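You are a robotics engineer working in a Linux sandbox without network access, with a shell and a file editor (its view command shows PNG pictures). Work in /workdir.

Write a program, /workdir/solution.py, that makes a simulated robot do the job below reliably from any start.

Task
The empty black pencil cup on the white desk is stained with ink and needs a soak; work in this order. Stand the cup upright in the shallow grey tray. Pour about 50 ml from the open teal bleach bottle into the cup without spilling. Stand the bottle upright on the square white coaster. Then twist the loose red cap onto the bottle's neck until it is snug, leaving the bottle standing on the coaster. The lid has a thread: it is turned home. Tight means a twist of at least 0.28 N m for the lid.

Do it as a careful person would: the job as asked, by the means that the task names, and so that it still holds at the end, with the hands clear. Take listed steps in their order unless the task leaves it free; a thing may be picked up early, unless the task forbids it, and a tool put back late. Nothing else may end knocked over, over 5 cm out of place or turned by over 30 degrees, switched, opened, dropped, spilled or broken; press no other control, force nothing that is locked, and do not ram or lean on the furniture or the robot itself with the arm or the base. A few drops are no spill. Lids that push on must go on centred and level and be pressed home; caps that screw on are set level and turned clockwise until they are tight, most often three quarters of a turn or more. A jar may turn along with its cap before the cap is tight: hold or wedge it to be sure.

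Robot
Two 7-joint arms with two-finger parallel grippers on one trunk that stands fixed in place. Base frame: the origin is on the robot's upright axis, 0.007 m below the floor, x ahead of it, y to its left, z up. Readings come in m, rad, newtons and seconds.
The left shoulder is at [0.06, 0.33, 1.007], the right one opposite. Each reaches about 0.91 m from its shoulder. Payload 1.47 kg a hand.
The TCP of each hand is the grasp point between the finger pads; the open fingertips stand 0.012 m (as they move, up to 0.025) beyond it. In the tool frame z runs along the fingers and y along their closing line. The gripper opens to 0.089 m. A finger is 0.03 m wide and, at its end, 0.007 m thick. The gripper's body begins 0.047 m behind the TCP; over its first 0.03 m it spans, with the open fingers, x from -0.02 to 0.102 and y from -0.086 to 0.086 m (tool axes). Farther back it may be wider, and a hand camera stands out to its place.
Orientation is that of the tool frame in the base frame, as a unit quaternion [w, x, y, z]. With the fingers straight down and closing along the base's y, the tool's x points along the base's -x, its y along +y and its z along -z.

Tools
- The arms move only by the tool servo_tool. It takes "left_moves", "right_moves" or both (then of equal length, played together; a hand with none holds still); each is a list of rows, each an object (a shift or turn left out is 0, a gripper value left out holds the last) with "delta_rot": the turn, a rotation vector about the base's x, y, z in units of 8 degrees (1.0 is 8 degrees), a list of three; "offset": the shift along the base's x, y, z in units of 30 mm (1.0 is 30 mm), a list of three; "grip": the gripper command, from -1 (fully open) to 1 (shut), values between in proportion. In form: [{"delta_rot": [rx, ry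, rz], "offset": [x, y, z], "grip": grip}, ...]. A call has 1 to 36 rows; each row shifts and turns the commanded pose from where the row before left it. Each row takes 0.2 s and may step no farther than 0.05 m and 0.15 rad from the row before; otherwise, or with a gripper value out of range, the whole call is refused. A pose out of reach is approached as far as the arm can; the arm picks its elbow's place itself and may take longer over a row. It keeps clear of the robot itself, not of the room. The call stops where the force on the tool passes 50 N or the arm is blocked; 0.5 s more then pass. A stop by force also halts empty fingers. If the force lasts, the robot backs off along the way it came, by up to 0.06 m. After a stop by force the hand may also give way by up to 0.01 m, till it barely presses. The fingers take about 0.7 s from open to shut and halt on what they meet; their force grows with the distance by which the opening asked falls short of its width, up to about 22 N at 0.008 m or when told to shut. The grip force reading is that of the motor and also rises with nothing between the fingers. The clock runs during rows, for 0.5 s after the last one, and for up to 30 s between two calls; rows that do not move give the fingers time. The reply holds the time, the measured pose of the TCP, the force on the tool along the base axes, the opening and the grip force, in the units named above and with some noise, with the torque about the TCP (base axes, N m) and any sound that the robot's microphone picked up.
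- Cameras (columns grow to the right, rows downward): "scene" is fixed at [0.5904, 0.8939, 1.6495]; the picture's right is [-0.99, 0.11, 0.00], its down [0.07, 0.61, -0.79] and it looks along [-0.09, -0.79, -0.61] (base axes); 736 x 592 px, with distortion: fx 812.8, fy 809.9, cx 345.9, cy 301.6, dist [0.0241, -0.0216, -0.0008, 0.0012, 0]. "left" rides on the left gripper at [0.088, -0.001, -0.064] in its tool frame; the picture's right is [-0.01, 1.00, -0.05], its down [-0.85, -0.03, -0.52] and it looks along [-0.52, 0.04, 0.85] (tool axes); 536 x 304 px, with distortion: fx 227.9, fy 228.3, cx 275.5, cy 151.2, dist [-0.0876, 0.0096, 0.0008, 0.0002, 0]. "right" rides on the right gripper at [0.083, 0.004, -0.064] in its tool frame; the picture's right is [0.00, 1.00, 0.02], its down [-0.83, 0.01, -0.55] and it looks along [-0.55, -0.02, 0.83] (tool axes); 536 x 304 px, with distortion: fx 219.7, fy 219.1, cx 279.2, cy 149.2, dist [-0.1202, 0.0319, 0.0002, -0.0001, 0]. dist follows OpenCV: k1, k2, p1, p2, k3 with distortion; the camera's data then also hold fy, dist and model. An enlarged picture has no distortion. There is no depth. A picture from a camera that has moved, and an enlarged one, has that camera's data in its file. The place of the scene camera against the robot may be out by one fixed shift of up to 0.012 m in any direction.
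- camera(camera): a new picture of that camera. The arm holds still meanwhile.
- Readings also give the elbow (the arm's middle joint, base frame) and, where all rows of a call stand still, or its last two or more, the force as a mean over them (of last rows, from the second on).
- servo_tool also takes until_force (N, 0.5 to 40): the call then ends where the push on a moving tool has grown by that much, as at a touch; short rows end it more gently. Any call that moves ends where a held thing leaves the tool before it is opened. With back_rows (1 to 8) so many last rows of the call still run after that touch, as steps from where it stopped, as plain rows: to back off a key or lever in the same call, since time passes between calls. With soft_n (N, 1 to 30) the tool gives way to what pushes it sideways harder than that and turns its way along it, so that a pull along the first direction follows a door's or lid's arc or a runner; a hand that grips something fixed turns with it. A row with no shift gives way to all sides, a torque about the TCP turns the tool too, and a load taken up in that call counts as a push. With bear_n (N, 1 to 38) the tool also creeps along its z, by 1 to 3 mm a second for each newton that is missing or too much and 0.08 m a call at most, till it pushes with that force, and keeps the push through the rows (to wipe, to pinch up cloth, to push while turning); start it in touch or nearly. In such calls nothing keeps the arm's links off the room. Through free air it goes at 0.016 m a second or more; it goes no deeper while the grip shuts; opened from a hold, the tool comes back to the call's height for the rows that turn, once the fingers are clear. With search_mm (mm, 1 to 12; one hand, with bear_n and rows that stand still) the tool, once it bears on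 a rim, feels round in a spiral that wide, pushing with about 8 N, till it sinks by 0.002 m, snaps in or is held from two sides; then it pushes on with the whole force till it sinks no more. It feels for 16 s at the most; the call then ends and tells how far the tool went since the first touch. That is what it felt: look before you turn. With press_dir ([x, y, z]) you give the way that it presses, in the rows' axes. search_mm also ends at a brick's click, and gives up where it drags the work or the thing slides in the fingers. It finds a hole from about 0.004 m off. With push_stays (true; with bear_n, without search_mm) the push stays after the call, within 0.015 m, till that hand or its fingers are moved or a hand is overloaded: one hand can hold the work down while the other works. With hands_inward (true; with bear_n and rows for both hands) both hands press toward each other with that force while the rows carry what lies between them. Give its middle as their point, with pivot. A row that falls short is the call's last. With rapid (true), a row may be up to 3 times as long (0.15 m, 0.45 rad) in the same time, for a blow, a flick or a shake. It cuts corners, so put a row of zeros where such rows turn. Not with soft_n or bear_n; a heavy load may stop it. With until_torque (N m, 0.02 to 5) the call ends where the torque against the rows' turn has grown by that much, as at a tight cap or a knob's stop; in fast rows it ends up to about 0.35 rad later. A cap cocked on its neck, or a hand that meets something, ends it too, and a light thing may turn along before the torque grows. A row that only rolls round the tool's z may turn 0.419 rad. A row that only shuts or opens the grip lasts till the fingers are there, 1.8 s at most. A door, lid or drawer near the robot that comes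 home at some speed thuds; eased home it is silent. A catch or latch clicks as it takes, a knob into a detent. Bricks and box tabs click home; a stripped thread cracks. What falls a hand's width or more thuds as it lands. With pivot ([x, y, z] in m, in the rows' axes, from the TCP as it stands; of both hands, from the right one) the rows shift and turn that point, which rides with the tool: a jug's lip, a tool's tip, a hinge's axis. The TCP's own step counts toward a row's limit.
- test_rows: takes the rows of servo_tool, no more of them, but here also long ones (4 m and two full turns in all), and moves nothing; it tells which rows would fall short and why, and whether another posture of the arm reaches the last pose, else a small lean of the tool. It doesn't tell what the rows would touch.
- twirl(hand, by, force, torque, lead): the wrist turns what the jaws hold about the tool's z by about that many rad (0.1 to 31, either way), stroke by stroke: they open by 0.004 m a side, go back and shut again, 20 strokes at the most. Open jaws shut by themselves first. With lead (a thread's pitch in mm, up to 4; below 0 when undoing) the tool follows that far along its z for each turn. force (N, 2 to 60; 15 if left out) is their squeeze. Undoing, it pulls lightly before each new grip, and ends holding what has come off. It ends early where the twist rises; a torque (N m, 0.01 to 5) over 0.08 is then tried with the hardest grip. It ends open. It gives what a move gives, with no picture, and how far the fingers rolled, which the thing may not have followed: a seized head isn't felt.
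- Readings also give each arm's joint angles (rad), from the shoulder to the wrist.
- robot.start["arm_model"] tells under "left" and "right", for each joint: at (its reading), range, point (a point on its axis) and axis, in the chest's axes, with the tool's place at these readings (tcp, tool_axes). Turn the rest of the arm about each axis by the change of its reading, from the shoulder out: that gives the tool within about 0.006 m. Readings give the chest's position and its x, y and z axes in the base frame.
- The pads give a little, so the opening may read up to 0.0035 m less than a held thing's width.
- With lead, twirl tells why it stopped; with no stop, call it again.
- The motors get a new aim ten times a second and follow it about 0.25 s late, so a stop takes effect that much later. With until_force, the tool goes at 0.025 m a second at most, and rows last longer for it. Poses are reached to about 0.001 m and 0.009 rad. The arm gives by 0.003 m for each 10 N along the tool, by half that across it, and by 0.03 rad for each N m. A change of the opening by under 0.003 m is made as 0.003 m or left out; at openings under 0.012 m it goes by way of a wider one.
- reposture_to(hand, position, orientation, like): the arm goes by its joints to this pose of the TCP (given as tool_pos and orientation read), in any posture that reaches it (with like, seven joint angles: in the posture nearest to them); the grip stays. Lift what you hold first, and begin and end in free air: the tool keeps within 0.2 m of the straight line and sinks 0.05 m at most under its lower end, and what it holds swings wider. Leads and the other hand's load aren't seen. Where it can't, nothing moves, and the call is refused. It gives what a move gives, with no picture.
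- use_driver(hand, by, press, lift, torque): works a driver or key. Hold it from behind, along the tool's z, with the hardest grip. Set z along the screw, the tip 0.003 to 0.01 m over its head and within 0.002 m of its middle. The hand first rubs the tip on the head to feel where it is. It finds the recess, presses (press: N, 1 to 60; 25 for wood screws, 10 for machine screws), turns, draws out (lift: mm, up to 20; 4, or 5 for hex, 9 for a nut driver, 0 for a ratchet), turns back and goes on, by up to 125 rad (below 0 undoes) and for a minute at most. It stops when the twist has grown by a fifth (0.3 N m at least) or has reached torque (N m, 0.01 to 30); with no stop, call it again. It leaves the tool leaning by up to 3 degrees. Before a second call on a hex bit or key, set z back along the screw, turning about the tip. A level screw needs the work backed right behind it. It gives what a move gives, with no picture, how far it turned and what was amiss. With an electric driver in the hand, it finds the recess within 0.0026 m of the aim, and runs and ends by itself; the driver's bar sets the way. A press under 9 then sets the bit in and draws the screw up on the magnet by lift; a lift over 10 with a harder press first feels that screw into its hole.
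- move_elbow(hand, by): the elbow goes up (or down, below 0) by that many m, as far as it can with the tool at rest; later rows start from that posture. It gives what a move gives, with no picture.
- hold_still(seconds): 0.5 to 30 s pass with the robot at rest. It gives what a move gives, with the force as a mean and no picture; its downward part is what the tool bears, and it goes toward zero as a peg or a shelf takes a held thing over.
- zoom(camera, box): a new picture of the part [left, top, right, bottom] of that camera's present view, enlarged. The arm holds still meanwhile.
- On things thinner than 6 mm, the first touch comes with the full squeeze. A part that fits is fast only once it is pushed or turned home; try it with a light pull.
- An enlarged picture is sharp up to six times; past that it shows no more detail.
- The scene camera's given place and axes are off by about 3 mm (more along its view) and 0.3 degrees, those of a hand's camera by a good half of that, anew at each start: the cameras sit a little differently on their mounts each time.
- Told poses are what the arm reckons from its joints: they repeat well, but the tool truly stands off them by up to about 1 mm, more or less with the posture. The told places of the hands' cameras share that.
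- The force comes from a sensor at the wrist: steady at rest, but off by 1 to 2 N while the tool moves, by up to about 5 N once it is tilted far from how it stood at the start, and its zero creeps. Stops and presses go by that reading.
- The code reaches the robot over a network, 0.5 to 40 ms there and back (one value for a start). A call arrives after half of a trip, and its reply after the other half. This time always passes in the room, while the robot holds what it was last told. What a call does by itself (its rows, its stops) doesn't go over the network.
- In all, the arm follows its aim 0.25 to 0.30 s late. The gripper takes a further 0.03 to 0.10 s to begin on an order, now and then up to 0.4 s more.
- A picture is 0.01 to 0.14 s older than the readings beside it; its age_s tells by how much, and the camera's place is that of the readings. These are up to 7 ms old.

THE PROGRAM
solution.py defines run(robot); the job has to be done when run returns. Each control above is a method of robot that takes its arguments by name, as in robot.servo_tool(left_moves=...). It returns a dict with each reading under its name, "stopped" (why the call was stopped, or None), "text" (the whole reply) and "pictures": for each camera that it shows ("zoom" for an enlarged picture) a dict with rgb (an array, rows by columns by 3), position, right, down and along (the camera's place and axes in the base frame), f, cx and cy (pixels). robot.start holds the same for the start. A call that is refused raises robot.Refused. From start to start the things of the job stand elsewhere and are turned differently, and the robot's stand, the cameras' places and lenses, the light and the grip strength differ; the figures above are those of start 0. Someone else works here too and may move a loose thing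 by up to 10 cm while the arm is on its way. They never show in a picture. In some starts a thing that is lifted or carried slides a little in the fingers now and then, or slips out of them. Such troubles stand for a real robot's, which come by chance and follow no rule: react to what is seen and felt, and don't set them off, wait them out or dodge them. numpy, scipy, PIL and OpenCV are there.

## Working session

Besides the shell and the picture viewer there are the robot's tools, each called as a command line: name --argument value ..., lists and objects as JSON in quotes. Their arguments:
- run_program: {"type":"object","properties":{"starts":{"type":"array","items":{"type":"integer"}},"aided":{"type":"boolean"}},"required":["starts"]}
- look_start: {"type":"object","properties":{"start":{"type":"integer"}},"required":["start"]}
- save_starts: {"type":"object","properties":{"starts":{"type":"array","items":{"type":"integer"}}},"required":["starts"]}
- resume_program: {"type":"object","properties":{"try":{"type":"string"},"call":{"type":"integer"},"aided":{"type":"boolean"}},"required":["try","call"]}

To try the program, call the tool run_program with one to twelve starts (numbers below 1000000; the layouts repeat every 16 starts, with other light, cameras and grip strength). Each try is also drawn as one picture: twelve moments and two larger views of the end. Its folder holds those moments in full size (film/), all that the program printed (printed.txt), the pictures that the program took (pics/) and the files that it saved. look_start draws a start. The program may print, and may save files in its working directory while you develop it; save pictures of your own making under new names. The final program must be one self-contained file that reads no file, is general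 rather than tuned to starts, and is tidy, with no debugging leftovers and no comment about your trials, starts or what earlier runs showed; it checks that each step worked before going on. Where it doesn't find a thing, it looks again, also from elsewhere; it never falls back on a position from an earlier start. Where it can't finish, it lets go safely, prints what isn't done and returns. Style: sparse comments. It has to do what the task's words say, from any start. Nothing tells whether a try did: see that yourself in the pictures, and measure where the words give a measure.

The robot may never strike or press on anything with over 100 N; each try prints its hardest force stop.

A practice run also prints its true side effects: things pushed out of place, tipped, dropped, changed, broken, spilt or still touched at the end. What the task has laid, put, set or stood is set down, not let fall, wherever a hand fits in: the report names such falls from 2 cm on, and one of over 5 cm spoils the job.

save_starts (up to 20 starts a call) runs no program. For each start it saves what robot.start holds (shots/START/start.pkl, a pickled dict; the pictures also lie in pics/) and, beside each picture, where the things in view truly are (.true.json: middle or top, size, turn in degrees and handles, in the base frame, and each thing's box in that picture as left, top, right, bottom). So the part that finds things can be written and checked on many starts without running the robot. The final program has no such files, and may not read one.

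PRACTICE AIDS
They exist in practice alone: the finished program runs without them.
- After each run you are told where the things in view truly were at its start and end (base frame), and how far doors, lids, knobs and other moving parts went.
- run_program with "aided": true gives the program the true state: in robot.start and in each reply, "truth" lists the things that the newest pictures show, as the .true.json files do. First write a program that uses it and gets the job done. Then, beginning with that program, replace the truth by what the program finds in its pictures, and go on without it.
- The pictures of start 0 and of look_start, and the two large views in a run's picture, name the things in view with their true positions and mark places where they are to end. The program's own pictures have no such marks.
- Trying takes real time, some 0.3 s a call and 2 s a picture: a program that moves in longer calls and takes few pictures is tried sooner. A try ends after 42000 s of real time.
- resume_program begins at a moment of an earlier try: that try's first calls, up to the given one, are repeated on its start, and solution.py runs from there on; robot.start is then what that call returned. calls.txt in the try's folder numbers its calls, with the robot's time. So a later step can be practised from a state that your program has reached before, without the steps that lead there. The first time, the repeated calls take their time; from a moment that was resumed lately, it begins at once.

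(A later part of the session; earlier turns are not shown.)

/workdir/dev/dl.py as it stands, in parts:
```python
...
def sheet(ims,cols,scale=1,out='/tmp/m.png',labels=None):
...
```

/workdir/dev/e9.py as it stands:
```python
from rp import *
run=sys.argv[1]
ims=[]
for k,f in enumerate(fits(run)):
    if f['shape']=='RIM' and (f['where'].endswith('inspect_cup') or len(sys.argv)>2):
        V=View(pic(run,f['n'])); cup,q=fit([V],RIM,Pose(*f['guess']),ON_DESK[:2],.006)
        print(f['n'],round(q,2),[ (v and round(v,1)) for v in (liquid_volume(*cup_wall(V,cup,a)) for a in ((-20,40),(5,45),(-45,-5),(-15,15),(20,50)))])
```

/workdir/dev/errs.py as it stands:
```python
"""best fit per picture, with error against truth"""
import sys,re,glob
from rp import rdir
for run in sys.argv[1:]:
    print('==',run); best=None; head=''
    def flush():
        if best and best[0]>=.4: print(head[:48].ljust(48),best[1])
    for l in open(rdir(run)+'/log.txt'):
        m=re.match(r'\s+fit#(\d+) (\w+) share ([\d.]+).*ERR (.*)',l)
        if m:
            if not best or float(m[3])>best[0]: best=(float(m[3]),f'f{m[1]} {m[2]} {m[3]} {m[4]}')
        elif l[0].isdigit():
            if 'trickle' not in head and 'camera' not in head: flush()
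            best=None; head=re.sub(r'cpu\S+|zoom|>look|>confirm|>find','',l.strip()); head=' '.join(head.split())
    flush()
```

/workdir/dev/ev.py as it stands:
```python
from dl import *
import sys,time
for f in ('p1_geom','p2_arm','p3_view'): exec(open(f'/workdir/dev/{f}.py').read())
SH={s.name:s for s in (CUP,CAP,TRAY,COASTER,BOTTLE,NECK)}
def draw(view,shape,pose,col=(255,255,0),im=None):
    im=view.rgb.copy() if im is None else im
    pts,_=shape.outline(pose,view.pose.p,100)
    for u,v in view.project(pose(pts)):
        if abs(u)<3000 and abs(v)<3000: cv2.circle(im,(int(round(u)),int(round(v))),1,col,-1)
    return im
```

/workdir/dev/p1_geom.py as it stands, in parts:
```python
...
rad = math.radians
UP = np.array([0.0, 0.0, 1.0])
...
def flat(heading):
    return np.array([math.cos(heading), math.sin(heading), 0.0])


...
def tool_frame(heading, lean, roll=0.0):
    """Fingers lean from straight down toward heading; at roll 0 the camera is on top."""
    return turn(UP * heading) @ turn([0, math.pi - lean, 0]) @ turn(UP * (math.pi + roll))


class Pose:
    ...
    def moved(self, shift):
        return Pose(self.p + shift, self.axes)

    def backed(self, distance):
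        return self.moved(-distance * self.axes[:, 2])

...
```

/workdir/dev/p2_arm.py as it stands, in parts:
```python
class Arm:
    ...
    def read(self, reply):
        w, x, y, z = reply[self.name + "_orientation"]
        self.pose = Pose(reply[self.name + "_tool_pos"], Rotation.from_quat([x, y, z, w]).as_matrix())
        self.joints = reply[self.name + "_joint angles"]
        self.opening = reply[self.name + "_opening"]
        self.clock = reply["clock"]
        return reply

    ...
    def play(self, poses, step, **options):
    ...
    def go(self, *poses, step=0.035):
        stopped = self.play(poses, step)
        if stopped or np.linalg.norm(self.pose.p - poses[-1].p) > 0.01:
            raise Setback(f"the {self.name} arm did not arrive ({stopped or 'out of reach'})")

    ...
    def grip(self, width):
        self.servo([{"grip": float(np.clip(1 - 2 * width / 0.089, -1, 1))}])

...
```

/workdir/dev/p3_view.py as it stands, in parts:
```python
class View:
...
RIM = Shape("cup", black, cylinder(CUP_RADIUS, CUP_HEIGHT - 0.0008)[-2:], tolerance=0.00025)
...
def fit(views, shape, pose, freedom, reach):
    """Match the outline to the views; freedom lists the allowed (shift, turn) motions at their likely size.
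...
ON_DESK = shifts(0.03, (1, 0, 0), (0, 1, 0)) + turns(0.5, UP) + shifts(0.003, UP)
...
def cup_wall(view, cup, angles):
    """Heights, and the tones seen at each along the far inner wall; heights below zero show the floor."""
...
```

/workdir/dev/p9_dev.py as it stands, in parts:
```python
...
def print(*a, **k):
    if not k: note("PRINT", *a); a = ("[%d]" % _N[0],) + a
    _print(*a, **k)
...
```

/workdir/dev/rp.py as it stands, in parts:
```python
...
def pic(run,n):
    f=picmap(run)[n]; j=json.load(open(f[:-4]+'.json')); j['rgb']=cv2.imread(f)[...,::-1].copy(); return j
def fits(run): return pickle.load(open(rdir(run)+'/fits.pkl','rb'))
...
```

run_program --starts '[4,7,8,9]' --aided true

```text
start 4: the program ran to its end; ended at 235 s after 192 calls; force stops 0; side effects: none; picture: runs/023_start4/film.png
truly, at the start (base frame, m): pencil cup middle [0.784, 0.159, 0.805], turned -104.0 degrees; stone tray middle [0.601, 0.097, 0.768], turned -88.0 degrees; bleach bottle middle [0.58, -0.079, 0.889], turned 93.0 degrees; transfer coaster middle [0.587, -0.185, 0.761], turned -89.0 degrees
truly, at the end (base frame, m): pencil cup middle [0.598, 0.097, 0.809], turned -105.0 degrees; stone tray middle [0.601, 0.097, 0.768], turned -88.0 degrees; bleach bottle middle [0.587, -0.187, 0.896], turned 156.0 degrees; transfer coaster middle [0.587, -0.185, 0.761], turned -90.0 degrees; lid middle [0.587, -0.187, 1.017], turned -46.0 degrees; cd player stop button middle [0.709, -0.047, 0.861], slid to -0.0 (shut 0.0, open 0.003); book middle [0.599, -0.37, 0.762], turned -101.0 degrees; cd player skip button middle [0.714, 0.037, 0.861], slid to -0.0 (shut 0.0, open 0.003); cd player play button middle [0.715, 0.063, 0.861],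 slid to -0.0 (shut 0.0, open 0.003); book middle [0.679, -0.378, 0.792], turned -99.0 degrees; book middle [0.667, -0.386, 0.776], turned -109.0 degrees; cd player middle [0.781, -0.001, 0.814], turned -93.0 degrees; cd player lid middle [0.794, -0.002, 0.888], turned to -0.0 degrees (shut 0.0, open 85.0)
truly, parts that move: cd player stop button slides from 0 (shut) to 3 (open) mm: -0 at the start, -0 to -0 on the way, -0 at the end; cd player skip button slides from 0 (shut) to 3 (open) mm: -0 at the start, -0 to -0 on the way, -0 at the end; cd player lid turns from 0 (shut) to 85 (open) degrees: -0 at the start, -0 to -0 on the way, -0 at the end; cd player play button slides from 0 (shut) to 3 (open) mm: -0 at the start, -0 to -0 on the way, -0 at the end; desk lamp power switch turns from 0 (shut) to 50 (open) degrees: -0 at the start, -0 to -0 on the way, -0 at the end; desk drawer slides from 0 (shut) to 300 (open) mm: 0 at the start, 0 to 0 on the way, 0 at the end; soap dispenser pump slides from 0 (shut) to 13 (open) mm: -0 at the start, -0 to -0 on the way, -0 at the end; alarm clock hour button slides from 0 (shut) to 3 (open) mm: -0 at the start, -0 to -0 on the way, -0 at the end
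[192] Done; the cup holds about 51 ml.

start 7: the program ran to its end; ended at 212 s after 176 calls; force stops 0; side effects: none; picture: runs/023_start7/film.png
truly, at the start (base frame, m): pencil cup middle [0.776, 0.228, 0.802], turned -84.0 degrees; stone tray middle [0.599, 0.135, 0.764], turned -79.0 degrees; bleach bottle middle [0.558, -0.04, 0.886], turned 18.0 degrees; transfer coaster middle [0.638, -0.159, 0.758], turned -75.0 degrees
truly, at the end (base frame, m): pencil cup middle [0.596, 0.138, 0.806], turned -86.0 degrees; stone tray middle [0.599, 0.135, 0.764], turned -79.0 degrees; bleach bottle middle [0.638, -0.16, 0.893], turned -15.0 degrees; transfer coaster middle [0.638, -0.159, 0.758], turned -75.0 degrees; lid middle [0.638, -0.16, 1.014], turned -25.0 degrees; book middle [0.607, -0.317, 0.758], turned -87.0 degrees; cd player stop button middle [0.716, 0.017, 0.858], slid to -0.0 (shut 0.0, open 0.003); book middle [0.687, -0.306, 0.788], turned -85.0 degrees; book middle [0.677, -0.316, 0.772], turned -95.0 degrees; cd player skip button middle [0.713, 0.101, 0.858], slid to -0.0 (shut 0.0, open 0.003); cd player play button middle [0.712, 0.127, 0.858], slid to -0.0 (shut 0.0, open 0.003); cd player lid middle [0.796, 0.07, 0.885], turned to -0.0 degrees (shut 0.0, open 85.0); cd player middle [0.783, 0.069, 0.811], turned -88.0 degrees; music cd middle [0.652, -0.532, 0.771], turned -112.0 degrees
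truly, parts that move: cd player stop button slides from 0 (shut) to 3 (open) mm: -0 at the start, -0 to -0 on the way, -0 at the end; cd player skip button slides from 0 (shut) to 3 (open) mm: -0 at the start, -0 to -0 on the way, -0 at the end; cd player lid turns from 0 (shut) to 85 (open) degrees: -0 at the start, -0 to -0 on the way, -0 at the end; cd player play button slides from 0 (shut) to 3 (open) mm: -0 at the start, -0 to -0 on the way, -0 at the end; desk lamp power switch turns from 0 (shut) to 50 (open) degrees: -0 at the start, -0 to -0 on the way, -0 at the end; desk drawer slides from 0 (shut) to 300 (open) mm: 0 at the start, 0 to 0 on the way, 0 at the end; soap dispenser pump slides from 0 (shut) to 13 (open) mm: -0 at the start, -0 to -0 on the way, -0 at the end; shampoo pump bottle pump slides from 0 (shut) to 13 (open) mm: -0 at the start, -0 to -0 on the way, -0 at the end
[176] Done; the cup holds about 45 ml.

start 8: the program ran to its end; ended at 253 s after 206 calls; force stops 0; side effects: none; picture: runs/023_start8/film.png
truly, at the start (base frame, m): pencil cup middle [0.791, 0.169, 0.794], turned -77.0 degrees; stone tray middle [0.61, 0.087, 0.757], turned -85.0 degrees; bleach bottle middle [0.602, -0.095, 0.878], turned -98.0 degrees; transfer coaster middle [0.691, -0.192, 0.75], turned 11.0 degrees
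truly, at the end (base frame, m): pencil cup middle [0.608, 0.089, 0.798], turned -76.0 degrees; stone tray middle [0.61, 0.087, 0.757], turned -85.0 degrees; bleach bottle middle [0.69, -0.194, 0.885], turned -14.0 degrees; transfer coaster middle [0.691, -0.192, 0.75], turned 11.0 degrees; lid middle [0.69, -0.194, 1.006], turned -31.0 degrees; cd player stop button middle [0.75, -0.043, 0.85], slid to -0.0 (shut 0.0, open 0.003); cd player skip button middle [0.742, 0.04, 0.85], slid to -0.0 (shut 0.0, open 0.003); cd player play button middle [0.74, 0.066, 0.85], slid to -0.0 (shut 0.0, open 0.003); book middle [0.7, -0.383, 0.751], turned -96.0 degrees; cd player lid middle [0.828, 0.014, 0.877], turned to -0.0 degrees (shut 0.0, open 85.0); cd player middle [0.814, 0.013, 0.803], turned -85.0 degrees; book middle [0.78, -0.384, 0.781], turned -94.0 degrees; book middle [0.769, -0.392, 0.765], turned -104.0 degrees; desk drawer middle [0.671, 0.178, 0.635], slid to 0.0 (shut 0.0, open 0.3)
truly, parts that move: cd player stop button slides from 0 (shut) to 3 (open) mm: -0 at the start, -0 to -0 on the way, -0 at the end; cd player skip button slides from 0 (shut) to 3 (open) mm: -0 at the start, -0 to -0 on the way, -0 at the end; cd player play button slides from 0 (shut) to 3 (open) mm: -0 at the start, -0 to -0 on the way, -0 at the end; cd player lid turns from 0 (shut) to 85 (open) degrees: -0 at the start, -0 to -0 on the way, -0 at the end; desk lamp power switch turns from 0 (shut) to 50 (open) degrees: -0 at the start, -0 to -0 on the way, -0 at the end; soap dispenser pump slides from 0 (shut) to 13 (open) mm: -0 at the start, -0 to -0 on the way, -0 at the end; desk drawer slides from 0 (shut) to 300 (open) mm: 0 at the start, 0 to 0 on the way, 0 at the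 end; shampoo pump bottle pump slides from 0 (shut) to 13 (open) mm: -0 at the start, -0 to -0 on the way, -0 at the end
[206] Done; the cup holds about 47 ml.

start 9: the program ran to its end; ended at 223 s after 177 calls; force stops 0; side effects: none; picture: runs/023_start9/film.png
truly, at the start (base frame, m): pencil cup middle [0.808, 0.151, 0.798], turned -100.0 degrees; stone tray middle [0.607, 0.197, 0.76], turned -68.0 degrees; bleach bottle middle [0.602, -0.099, 0.882], turned 119.0 degrees; transfer coaster middle [0.564, -0.2, 0.754], turned 167.0 degrees
truly, at the end (base frame, m): pencil cup middle [0.61, 0.188, 0.802], turned -99.0 degrees; stone tray middle [0.607, 0.197, 0.76], turned -68.0 degrees; bleach bottle middle [0.566, -0.201, 0.889], turned 158.0 degrees; transfer coaster middle [0.564, -0.2, 0.754], turned 167.0 degrees; lid middle [0.566, -0.201, 1.01], turned -32.0 degrees; cd player stop button middle [0.73, -0.055, 0.854], slid to -0.0 (shut 0.0, open 0.003); book middle [0.659, -0.36, 0.754], turned -136.0 degrees; cd player skip button middle [0.735, 0.029, 0.854], slid to -0.0 (shut 0.0, open 0.003); cd player play button middle [0.737, 0.055, 0.854], slid to -0.0 (shut 0.0, open 0.003); book middle [0.706, -0.412, 0.768], turned -144.0 degrees; book middle [0.72, -0.413, 0.784], turned -134.0 degrees; cd player lid middle [0.816, -0.01, 0.88], turned to -0.0 degrees (shut 0.0, open 85.0); cd player middle [0.802, -0.009, 0.807], turned -94.0 degrees
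truly, parts that move: cd player stop button slides from 0 (shut) to 3 (open) mm: -0 at the start, -0 to -0 on the way, -0 at the end; cd player skip button slides from 0 (shut) to 3 (open) mm: -0 at the start, -0 to -0 on the way, -0 at the end; cd player play button slides from 0 (shut) to 3 (open) mm: -0 at the start, -0 to -0 on the way, -0 at the end; cd player lid turns from 0 (shut) to 85 (open) degrees: -0 at the start, -0 to -0 on the way, -0 at the end; desk lamp power switch turns from 0 (shut) to 50 (open) degrees: -0 at the start, -0 to -0 on the way, -0 at the end; desk drawer slides from 0 (shut) to 300 (open) mm: 0 at the start, 0 to 0 on the way, 0 at the end; soap dispenser pump slides from 0 (shut) to 13 (open) mm: -0 at the start, -0 to -0 on the way, -0 at the end; alarm clock hour button slides from 0 (shut) to 3 (open) mm: -0 at the start, -0 to -0 on the way, -0 at the end
[177] Done; the cup holds about 47 ml.
```

```bash
cd /workdir/dev && cat > lv.sh <<'E'
#!/bin/sh
# level readings, twirls and setbacks of runs
for r in "$@"; do d=$(ls -d ../runs/$r ../runs/*_start$r 2>/dev/null | tail -1); echo "== $d"
awk '/level/{printf "%s@%.1f ", $2, $8} /twirl/{match($0,/[0-9.]+ close_bottle/); printf "| twirl %s ", substr($0,RSTART,RLENGTH-13)} /search_mm/{printf "| SEARCH "} /PRINT/{printf "\n%s\n",$0}' $d/log.txt
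echo "trickle steps: $(grep -c 'zoom right pour>trickle' $d/log.txt) pictures: $(grep -cE ' (zoom|camera) ' $d/log.txt)"; done
E
chmod +x lv.sh; ./lv.sh 4 7 8 9; python3 errs.py 8 | cut -c1-120
```

```text
== ../runs/023_start4
None@0.0 None@91.9 None@91.9 27.0@91.5 27.0@91.8 28.9@92.3 36.3@92.3 30.7@92.9 54.9@92.5 51.2@0.2 | SEARCH | twirl 4.398 | twirl 0.017 
PRINT Done; the cup holds about 51 ml.
trickle steps: 18 pictures: 79
== ../runs/023_start7
None@0.0 40.0@92.4 23.3@92.7 39.1@92.7 44.7@0.1 | twirl 4.608 | twirl 0.017 
PRINT Done; the cup holds about 45 ml.
trickle steps: 13 pictures: 74
== ../runs/023_start8
None@0.0 18.6@92.5 None@92.5 None@92.7 17.7@92.3 23.3@0.5 20.5@91.9 17.7@92.0 23.3@92.4 18.6@92.9 27.9@93.0 35.4@93.0 46.6@93.5 47.5@0.0 | SEARCH | twirl 4.573 | twirl 0.017 
PRINT Done; the cup holds about 47 ml.
trickle steps: 20 pictures: 85
== ../runs/023_start9
None@0.0 None@90.0 None@90.0 None@90.0 None@90.2 None@90.2 None@90.2 None@90.3 None@0.4 | SEARCH | twirl 4.433 | twirl 0.017 
PRINT Done; the cup holds about 47 ml.
trickle steps: 12 pictures: 76
== 8
3 right survey                                   f6 bottle 0.87 [-1.5  1.4  1.3] yaw -1 tilt 0.0/0
5 right survey                                   f9 bottle 0.94 [-1.8  0.9  1.8] yaw -0 tilt 0.0/0
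8 right survey                                   f12 bottle 0.72 [-1.5  1.   2.7] yaw 0 tilt 0.0/0
11 right place_cup>take_cup                      f17 tray 0.93 [-0.8  1.3  0.2] yaw -0 tilt 0.0/0
14 left place_cup>take_cup                       f24 cup 0.63 [-2.5 -0.8  1.3] yaw 0 tilt 0.0/0
15 left place_cup>take_cup                       f27 cup 0.61 [-3.3 -0.5  2.2] yaw -0 tilt 0.0/0
19 left place_cup>take_cup>approach              f30 cup 0.81 [-2.4 -1.2  1.8] yaw 0 tilt 0.0/0
21 left place_cup>take_cup>approach              f33 cup 0.69 [-2.2 -1.4  1.4] yaw -0 tilt 0.0/0
24 left place_cup>take_cup>approach              f36 cup 0.57 [ 1.2 -0.8  2.1] yaw 0 tilt 0.0/0
27 left place_cup>check_load                     f39 cup 0.62 [-1.8 -1.4  0.8] yaw 0 tilt 2.1/1
28 right place_cup                               f42 tray 0.98 [-1.2  1.3  0.5] yaw -0 tilt 0.0/0
30 left place_cup>check_load                     f45 cup 0.72 [ 1.5 -1.1  2.6] yaw 0 tilt 3.1/1
31 right place_cup                               f48 tray 0.71 [-1.1  1.4  2.2] yaw -0 tilt 0.0/0
36 right place_cup                               f51 tray 0.95 [-0.9  1.5 -0.3] yaw -0 tilt 0.0/0
37 right place_cup                               f54 cup 0.52 [-0.3 -0.   1.5] yaw 0 tilt 0.0/0
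39 right place_cup                               f61 cup 0.53 [-0.4  0.3  0.9] yaw 0 tilt 0.0/0
42 right pour>take_bottle>face_bottle            f67 bottle 0.93 [-1.8  0.7  0.2] yaw -0 tilt 0.0/0
45 right pour>take_bottle>face_bottle>approach   f70 bottle 0.64 [-2.2  2.6  2.3] yaw 9 tilt 0.0/0
48 right pour>take_bottle>face_bottle>approach   f73 bottle 0.63 [-2.   2.9  3.1] yaw 5 tilt 0.0/0
54 right pour>take_bottle>face_bottle            f76 bottle 0.95 [-1.9  0.6  0.7] yaw 0 tilt 0.0/0
58 right pour>take_bottle                        f79 bottle 0.96 [-1.9  0.6  0.5] yaw -0 tilt 0.0/0
60 right pour>take_bottle>approach               f82 bottle 0.97 [-1.8  0.5  0.4] yaw -0 tilt 0.0/0
62 right pour>take_bottle>approach               f85 bottle 0.97 [-1.8  0.5  0.3] yaw -0 tilt 0.0/0
65 right pour>take_bottle>approach               f88 bottle 0.99 [-2.   0.5  0.4] yaw -0 tilt 0.0/0
71 right pour>check_load                         f91 bottle 0.56 [-1.1  1.3 -3.8] yaw 0 tilt 2.3/0
73 right pour>inspect_cup                        f94 cup 0.59 [-1.6  0.2  1.9] yaw -0 tilt 0.0/0
74 right pour>inspect_cup                        f97 cup 0.93 [-0.8  0.5  1.5] yaw 0 tilt 0.0/0
77 right pour>check_load                         f98 bottle 0.64 [-0.1  1.9 -2.5] yaw -1 tilt 75.1/73
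119 right pour>inspect_cup                       f126 cup 0.57 [-1.2  0.2  1.9] yaw -0 tilt 0.0/0
120 right pour>inspect_cup                       f129 cup 0.91 [-1.1  0.6  1.5] yaw 0 tilt 0.0/0
123 right pour>check_load                        f130 bottle 0.63 [ 0.6  0.8 -3.2] yaw -1 tilt 79.3/78
147 right pour>inspect_cup                       f146 cup 0.58 [-0.9  0.2  1.8] yaw 0 tilt 0.0/0
148 right pour>inspect_cup                       f149 cup 0.89 [-0.7  0.7  1.5] yaw 0 tilt 0.0/0
152 right stand_bottle>take_cap                  f154 cap 0.93 [-1.   0.1  0.7] yaw -0 tilt 0.0/0
154 right stand_bottle>take_cap                  f157 cap 1.00 [-0.3  1.   0.3] yaw -0 tilt 0.0/0
158 right stand_bottle>take_cap>approach         f160 cap 1.00 [-1.3  1.7  0.6] yaw 0 tilt 0.0/0
160 right stand_bottle>take_cap>approach         f163 cap 0.78 [-2.2  2.6 -0.1] yaw 0 tilt 0.0/0
163 right stand_bottle>take_cap>approach         f166 cap 0.79 [-1.   2.4  0.9] yaw -0 tilt 0.0/0
168 right stand_bottle                           f173 coaster 0.96 [-1.4 -0.   1.5] yaw 0 tilt 0.0/0
169 right stand_bottle>check_load                f176 bottle 0.54 [-1.2  3.8 -7.8] yaw 0 tilt 2.9/0
172 right stand_bottle>check_load                f179 bottle 0.49 [-0.6  4.3 -6.1] yaw 0 tilt 0.8/3
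181 right stand_bottle                           f198 bottle 0.46 [-0.2  3.3 -0. ] yaw -2 tilt 0.0/0
187 right close_bottle>seat_cap                  f211 bottle 0.77 [-1.5  1.7 -0.6] yaw -1 tilt 0.0/1
188 right close_bottle>seat_cap>check_load       f214 cap 0.85 [-1.5  1.9  1.6] yaw 0 tilt 0.8/0
190 right close_bottle>seat_cap>check_load       f217 cap 0.90 [-1.1  2.8  1.8] yaw -0 tilt 1.0/1
196 right close_bottle>sight_cap                 f220 cap 0.85 [-2.   2.2  0.4] yaw 0 tilt 2.3/1
200 right close_bottle>sight_cap                 f223 cap 0.65 [-1.7  2.9  0.3] yaw -0 tilt 0.9/1
206 right clear_hands                            f226 bottle 0.97 [-0.9  1.5  0.6] yaw -1 tilt 0.0/0
```

View /workdir/runs/023_start8/film.png

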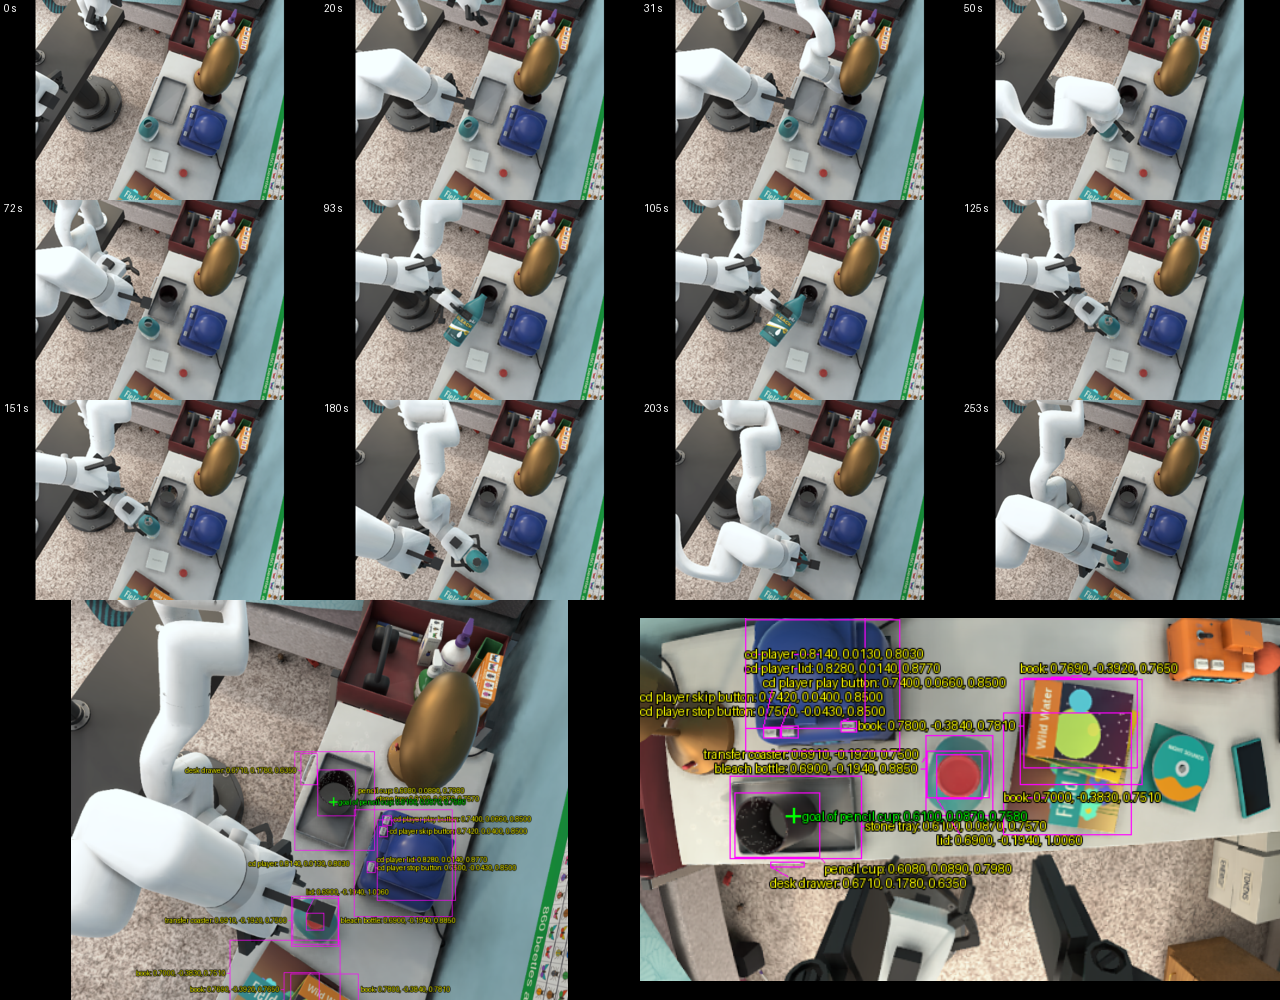

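```bash
cd /workdir/dev && grep -E "zoom right pour>(trickle|inspect)|level" ../runs/023_start9/log.txt | sed -E 's/zoom right pour>//' | paste -sd' ' | sed -E 's/(poured [0-9.]+) /\1\n/g' | tr -s ' '; for r in 4 7 8 9; do grep -B2 -A1 -E "until_force=4" ../runs/023_start$r/log.txt | grep -v fit | cut -c1-200; done; python3 - <<'E'
from rp import *
n=[f['n'] for f in fits('9') if f['shape']=='RIM']; print(n)
ims=[pic('9',k)['rgb'] for k in [n[0]]+n[2:7]+n[-2:]]
for r in '4','7','8':
    ims.append(pic(r,[f['n'] for f in fits(r) if f['shape']=='RIM'][-1])['rgb'])
sheet(ims,4,.68)
E
```

```text
75 inspect_cup>confirm>look 76 inspect_cup level None raw None shine -2.80 tilt 0.00 poured 0.0
82 trickle 85 trickle 88 trickle 91 trickle 94 trickle 97 trickle level None raw None shine -1.83 tilt 90.01 poured 8.0
100 trickle level None raw None shine -2.32 tilt 89.99 poured 13.7
103 trickle level None raw None shine -2.10 tilt 89.99 poured 19.1
106 trickle level None raw None shine -2.75 tilt 90.24 poured 24.8
109 trickle level None raw None shine -1.55 tilt 90.23 poured 30.2
112 trickle level None raw None shine -2.38 tilt 90.22 poured 35.9
115 trickle level None raw None shine -2.42 tilt 90.35 poured 41.3
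118 inspect_cup>confirm>look 119 inspect_cup level None raw None shine -1.07 tilt 0.41 poured 47.0
177 175.7   right=1 [0.5771, -0.19, 1.068] open 0.0352 F [0.3, 0.2, -0.2]   close_bottle>seat_cap
      TRUE moved lid [0.585, -0.188, 1.049] -135.0 1
178 177.3   right=15 until_force=4 [0.5777, -0.1899, 1.0608] open 0.0352 F [0.2, 0.2, 0.7] STOP stopped in row 6 (right hand): the force on the tool changed by as much as was asked; the commanded pose
      TRUE moved lid [0.586, -0.188, 1.042] -135.0 1
162 160.1   right=1 [0.6304, -0.164, 1.0615] open 0.0352 F [-0.1, -2.0, -0.9]   close_bottle>seat_cap
      TRUE moved lid [0.637, -0.162, 1.045] -115.0 1
163 163.2   right=15 until_force=4 [0.6303, -0.1634, 1.0335] open 0.0352 F [0.4, -2.2, -0.3] STOP stopped in row 13 (right hand): the force on the tool changed by as much as was asked; the commanded p
      TRUE moved lid [0.637, -0.162, 1.017] -114.0 0
191 194.6   right=1 [0.6823, -0.196, 1.0575] open 0.0356 F [-0.1, -0.1, 0.0]   close_bottle>seat_cap
      TRUE moved lid [0.689, -0.196, 1.039] -130.0 1
192 196.3   right=15 until_force=4 [0.6822, -0.1951, 1.0495] open 0.0356 F [-0.2, 0.1, 1.0] STOP stopped in row 6 (right hand): the force on the tool changed by as much as was asked; the commanded pos
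      TRUE moved lid [0.689, -0.195, 1.031] -130.0 1
162 166.5   right=1 [0.5563, -0.2042, 1.064] open 0.0356 F [0.2, -0.1, -0.3]   close_bottle>seat_cap
      TRUE moved lid [0.563, -0.203, 1.044] -123.0 1
163 168.2   right=15 until_force=4 [0.557, -0.204, 1.055] open 0.0356 F [0.1, 0.0, 0.4] STOP stopped in row 6 (right hand): the force on the tool changed by as much as was asked; the commanded pose no
      TRUE moved lid [0.563, -0.203, 1.034] -123.0 1
[76, 82, 85, 88, 91, 94, 97, 100, 103, 106, 109, 112, 115, 119]
```

View /tmp/m.png

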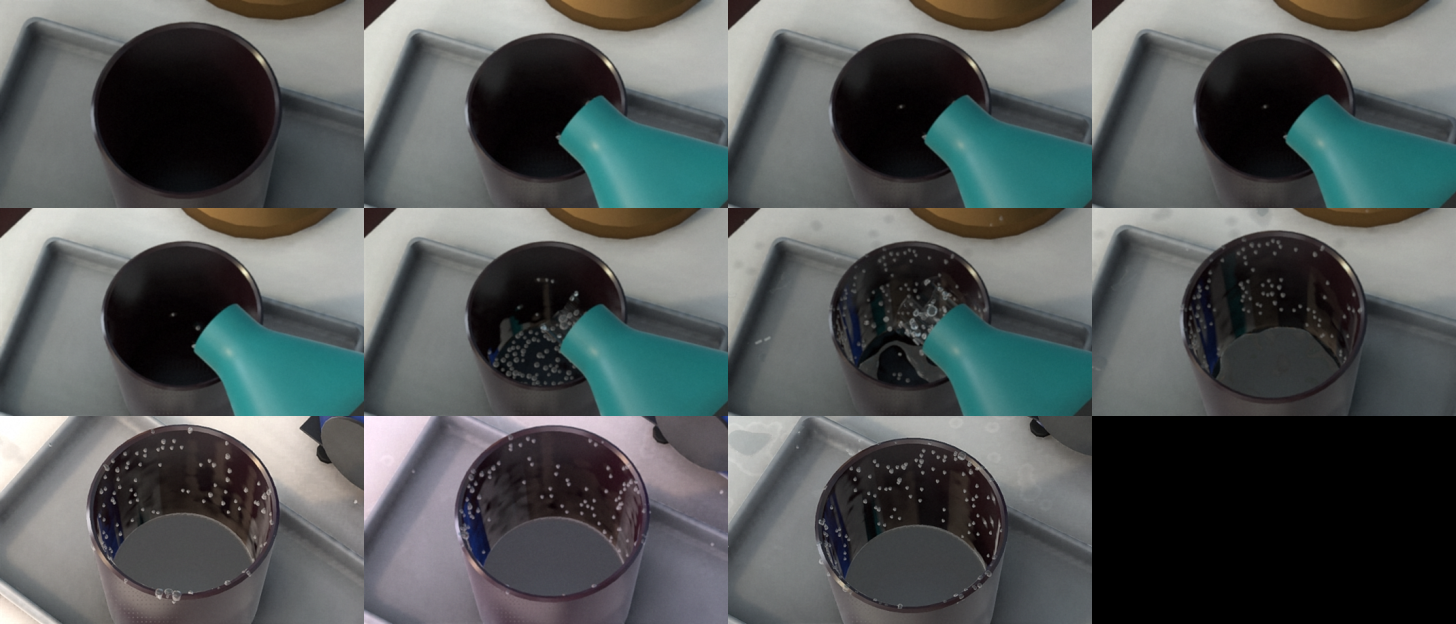

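```bash
cd /workdir/dev && python3 - <<'E'
from rp import *
ims=[]
for r in '8','9','4':
    n=[f['n'] for f in fits(r) if f['shape']=='TRAY']
    ims.append(pic(r,n[-1])['rgb'])
    n=[f['n'] for f in fits(r) if f['shape']=='CUP' and 'inspect' in f['where']]
    ims+= [pic(r,n[0])['rgb'],pic(r,n[-1])['rgb']]
sheet(ims,3,.9)
for r in '2','5','4','7','8','9':
    out=[]
    for f in fits(r):
        if f['shape']=='RIM':
            V=View(pic(r,f['n'])); cup,q=fit([V],RIM,Pose(*f['guess']),ON_DESK[:2],.006)
            h,t=cup_wall(V,cup,(5,45)); l=t[h<0].mean(-1)
            out.append('%.1f/%.1f/%.1f'%tuple(-np.percentile(l,(10,30,70)))+('*' if f['where'].endswith('inspect_cup') else ''))
    print(r,' '.join(out[:1]+out[6:]))
E
```

```text
2 2.7/2.6/2.6* 2.8/2.7/2.7 2.7/2.0/1.7 1.8/1.8/1.1 2.7/2.4/1.9 2.0/1.7/1.0 1.0/1.0/0.9 1.0/1.0/1.0 1.0/1.0/0.9 1.0/1.0/0.8 1.0/1.0/1.0 1.0/1.0/1.0*
5 2.8/2.7/2.6* 2.9/2.8/2.7 2.9/2.8/2.7 2.0/1.9/1.7 2.7/2.3/1.9 2.7/2.5/1.8 1.0/1.0/1.0 1.0/1.0/0.9 0.7/0.7/0.7* 1.0/1.0/1.0 1.0/1.0/1.0 1.0/1.0/0.9 1.0/1.0/0.9 1.0/1.0/0.9 1.0/0.9/0.9 1.0/0.9/0.9 1.0/1.0/0.9 0.8/0.8/0.7*
4 2.7/2.6/2.5* 2.8/2.7/2.6 2.8/2.8/2.7 2.1/1.9/1.8 2.6/2.1/1.9 2.3/1.8/1.0 1.0/1.0/1.0 1.0/1.0/1.0 1.0/1.0/1.0 1.0/1.0/1.0 1.0/1.0/1.0 1.0/1.0/1.0 1.0/1.0/1.0 1.1/1.0/0.8 0.9/0.9/0.9*
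7 2.7/2.6/2.5* 2.7/2.5/1.7 2.7/2.1/1.4 2.1/1.9/1.4 2.6/2.0/1.2 2.6/2.2/1.1 1.0/1.0/0.9 1.0/1.0/0.7 1.0/1.0/1.0 0.8/0.8/0.8*
8 2.8/2.7/2.6* 2.5/1.9/1.0 1.9/1.8/1.5 2.7/2.2/1.9 2.6/2.3/1.8 1.0/1.0/0.9 1.0/0.9/0.9 1.0/0.9/0.9 1.0/1.0/0.9 0.9/0.8/0.8* 0.9/0.9/0.9 1.0/0.9/0.9 1.0/0.9/0.9 1.0/1.0/0.9 1.0/0.9/0.9 1.0/0.9/0.9 1.0/1.0/0.9 0.9/0.9/0.8*
9 2.9/2.8/2.7* 2.0/1.8/1.2 2.5/2.3/2.0 2.3/2.1/2.0 2.8/2.7/2.3 2.1/1.5/1.1 2.7/2.4/1.8 2.8/2.4/1.6 1.1/1.0/1.0*
```

View /tmp/m.png

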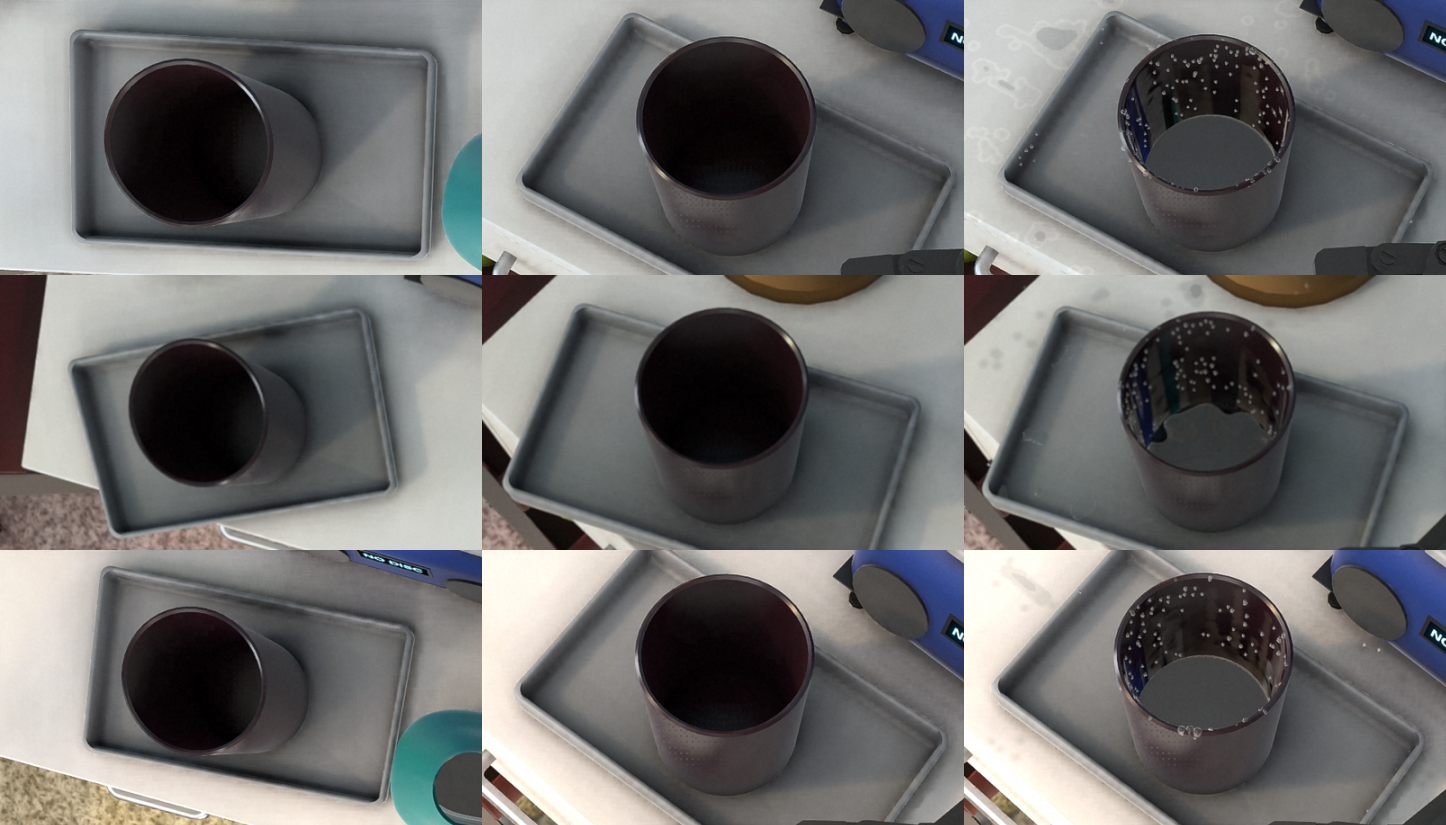

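```bash
cd /workdir/dev && python3 - <<'E'
from rp import *
ims=[]
for r,ks in ('9',(6,8,10)),('8',(12,-3,-2)):
    n=[f['n'] for f in fits(r) if f['shape']=='RIM']
    for k in ks:
        im=pic(r,n[k])['rgb'][20:300,110:440]; ims.append((255*(im/255)**.7).astype(np.uint8))
sheet(ims,3,1.5)
E
```

```text
(no output)
```

View /tmp/m.png

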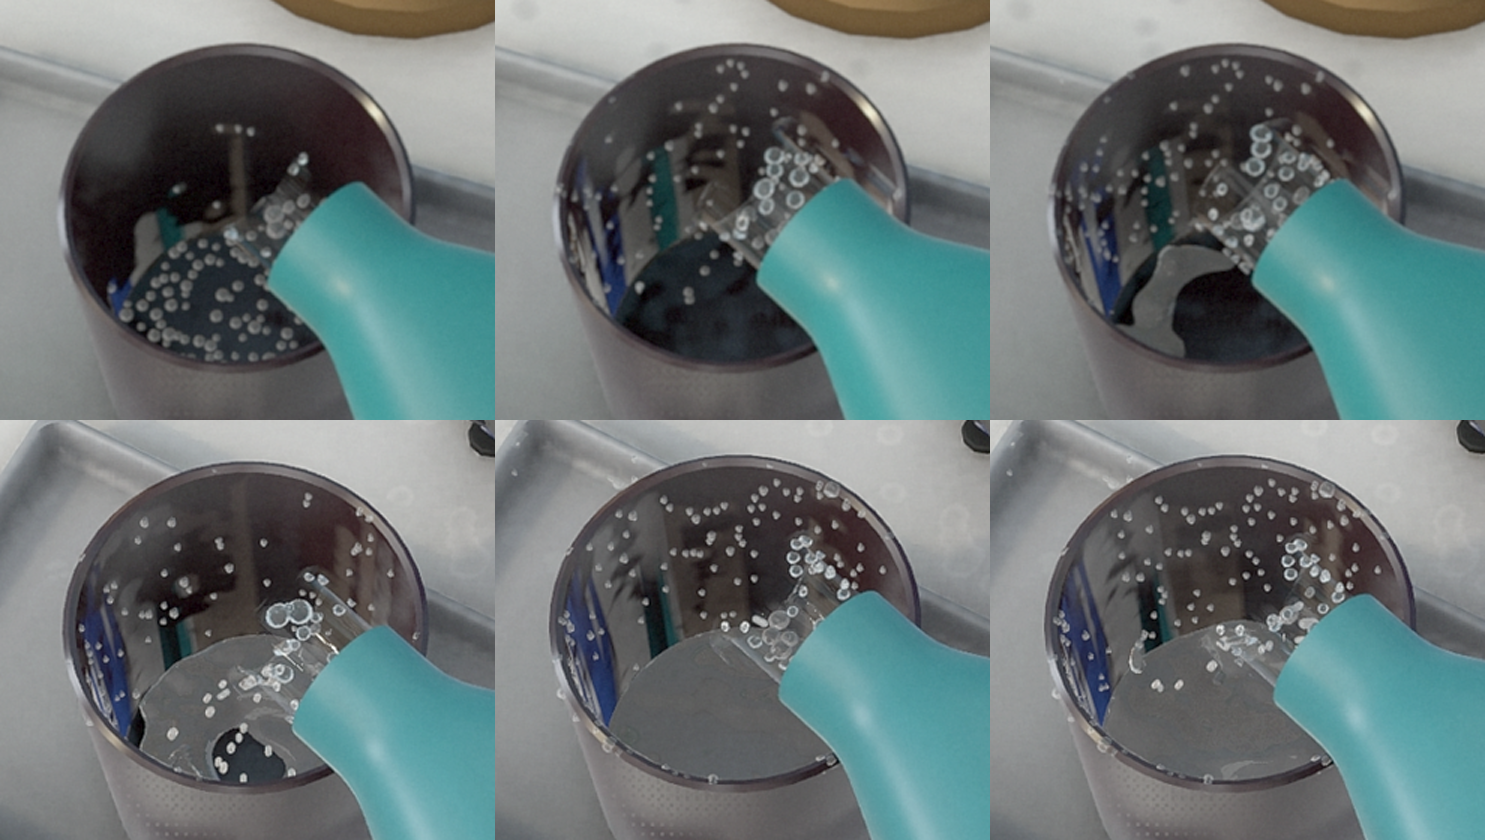

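```bash
cd /workdir/dev && cat > x_dump.py <<'E'

class Raw(Arm):
    def __init__(self, robot, name):
        self.robot, self.name = robot, name
        self.read(robot.hold_still(seconds=0.5))
    def jump(self, pose, like):
        x, y, z, w = Rotation.from_matrix(pose.axes).as_quat().tolist()
        print(self.read(self.robot.reposture_to(hand=self.name, position=pose.p.tolist(), orientation=[w, x, y, z], like=list(like)))["stopped"])

def run(robot):
    print([k for k in robot.start if not k.startswith(("left", "right"))])
    t = {k["name"]: k for k in robot.camera(camera="scene")["truth"]}
    cup = np.array(t["pencil cup"]["centre"]) - UP * 0.0475
    print(t["pencil cup"], t["bleach bottle"])
    L, R = Raw(robot, "left"), Raw(robot, "right")
    R.go(R.pose.moved((-0.05, -0.12, 0.03)))
    L.go(L.pose.moved((0, 0, 0.1)), Pose((0.52, 0.26, 1.14), tool_frame(rad(10), math.pi / 2, math.pi)))
    H = rad(12)
    L.jump(Pose((0.5, 0.26, 1.15), tool_frame(H, rad(38), math.pi)), (-0.9, 0.7, 1.3, 2.3, -2.0, 0.9, -1.2))
    axes = tool_frame(H, rad(58), math.pi)
    g = Pose(cup + flat(H + math.pi / 2) * 0.039 + flat(H) * 0.01 + UP * 0.074 - axes @ (0.015, 0, 0.025), axes)
    L.grip(0.022); L.go(g.backed(0.08)); L.go(g, step=0.01); L.grip(0); print(L.opening, L.joints)
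    up = g.moved((-0.05, 0.05, 0.14)); L.go(up, step=0.02)
    print(L.play([Pose(up.p, tool_frame(H, rad(58 + 17 * k), math.pi + k * rad(175))) for k in np.linspace(0, 1, 8)], 0.03), L.joints)
    robot.hold_still(seconds=8)
    t = {k["name"]: k for k in robot.camera(camera="scene")["truth"]}
    print(t.get("pencil cup"))
    robot.camera(camera="left")
E
cat p1_geom.py p2_arm.py x_dump.py > ../solution.py
```

```text
(no output)
```

resume_program --try "023_start8" --call 206 --aided true

```text
start 8: the program ran to its end; ended at 286 s after 15 calls; force stops 0; side effects: desk cup tipped; spilled 43 ml or g; desk cup is still touched; something was spilt; picture: runs/024_start8/film.png
truly, at the start (base frame, m): pencil cup middle [0.791, 0.169, 0.794], turned -77.0 degrees; stone tray middle [0.61, 0.087, 0.757], turned -85.0 degrees; bleach bottle middle [0.602, -0.095, 0.878], turned -98.0 degrees; transfer coaster middle [0.691, -0.192, 0.75], turned 11.0 degrees
truly, at the end (base frame, m): pencil cup middle [0.563, 0.238, 0.978], turned 122.0 degrees; stone tray middle [0.61, 0.087, 0.757], turned -85.0 degrees; bleach bottle middle [0.69, -0.194, 0.885], turned -14.0 degrees; transfer coaster middle [0.691, -0.192, 0.75], turned 11.0 degrees; lid middle [0.69, -0.194, 1.006], turned -31.0 degrees; desk lamp middle [0.752, 0.233, 0.906], turned -85.0 degrees; cd player play button middle [0.74, 0.066, 0.85], slid to -0.0 (shut 0.0, open 0.003); desk lamp power switch middle [0.693, 0.273, 0.781], turned to -0.0 degrees (shut 0.0, open 50.0); cd player skip button middle [0.742, 0.04, 0.85], slid to -0.0 (shut 0.0, open 0.003); cd player stop button middle [0.75, -0.043, 0.85], slid to -0.0 (shut 0.0, open 0.003); cd player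 lid middle [0.828, 0.014, 0.877], turned to -0.0 degrees (shut 0.0, open 85.0); cd player middle [0.814, 0.013, 0.803], turned -85.0 degrees; desk drawer middle [0.671, 0.178, 0.635], slid to 0.0 (shut 0.0, open 0.3); soap dispenser pump middle [0.691, 0.506, 0.834], slid to -0.0 (shut 0.0, open 0.013); headset middle [0.554, 0.515, 0.756], turned -77.0 degrees; soap dispenser middle [0.696, 0.497, 0.747], turned -65.0 degrees
truly, parts that move: cd player stop button slides from 0 (shut) to 3 (open) mm: -0 at the start, -0 to -0 on the way, -0 at the end; cd player skip button slides from 0 (shut) to 3 (open) mm: -0 at the start, -0 to -0 on the way, -0 at the end; cd player play button slides from 0 (shut) to 3 (open) mm: -0 at the start, -0 to -0 on the way, -0 at the end; cd player lid turns from 0 (shut) to 85 (open) degrees: -0 at the start, -0 to -0 on the way, -0 at the end; desk lamp power switch turns from 0 (shut) to 50 (open) degrees: -0 at the start, -0 to -0 on the way, -0 at the end; soap dispenser pump slides from 0 (shut) to 13 (open) mm: -0 at the start, -0 to -0 on the way, -0 at the end; desk drawer slides from 0 (shut) to 300 (open) mm: 0 at the start, 0 to 0 on the way, 0 at the end; shampoo pump bottle pump slides from 0 (shut) to 13 (open) mm: -0 at the start, -0 to -0 on the way, -0 at the end
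['stopped', 'text', 'clock', 'chest position', 'chest axes', '3.36 times; it has an f, cx and cy of its own', 'truth', 'pictures', 'arm_model']
{'name': 'pencil cup', 'centre': [0.608, 0.089, 0.798], 'size': [0.086, 0.084, 0.095], 'yaw': -76.0, 'tilt': 0, 'foot_top_z': [0.751, 0.846]} {'name': 'bleach bottle', 'centre': [0.69, -0.194, 0.885], 'size': [0.088, 0.07, 0.263], 'yaw': -14.0, 'tilt': 0, 'foot_top_z': [0.754, 1.017]}
None
0.0105 [-0.497, 0.613, 1.093, 2.258, -2.105, 1.061, -0.895]
None [-2.552, 0.166, 3.056, 2.508, -1.979, 0.747, -3.054]
{'name': 'pencil cup', 'centre': [0.563, 0.238, 0.978], 'size': [0.086, 0.084, 0.095], 'yaw': 122.0, 'tilt': 109, 'foot_top_z': [0.906, 1.05]}
```

```bash
cd /workdir/dev; for r in 023_start8 023_start4 023_start7 022_start2; do python3 e9.py $r | tail -1; done; ls ../runs/024_start8/pics; python3 - <<'E'
from rp import *
fs=sorted(glob.glob('/workdir/runs/024_start8/pics/*.png'))
sheet([cv2.resize(cv2.imread(f)[...,::-1],(536,304)) if 'scene' in f else cv2.imread(f)[...,::-1].copy() for f in fs[-2:]],2,1)
E
```

```text
148 0.89 [48.4, 49.4, 42.8, 43.8, 50.3]
134 0.87 [51.2, 52.2, 44.7, 46.6, 53.1]
116 0.7 [44.7, 46.6, 35.4, 41.0, 49.4]
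122 0.82 [51.2, 53.1, 42.8, 45.6, 54.0]
236_zoom.json
236_zoom.png
237_scene.json
237_scene.png
252_scene.json
252_scene.png
253_left.json
253_left.png
```

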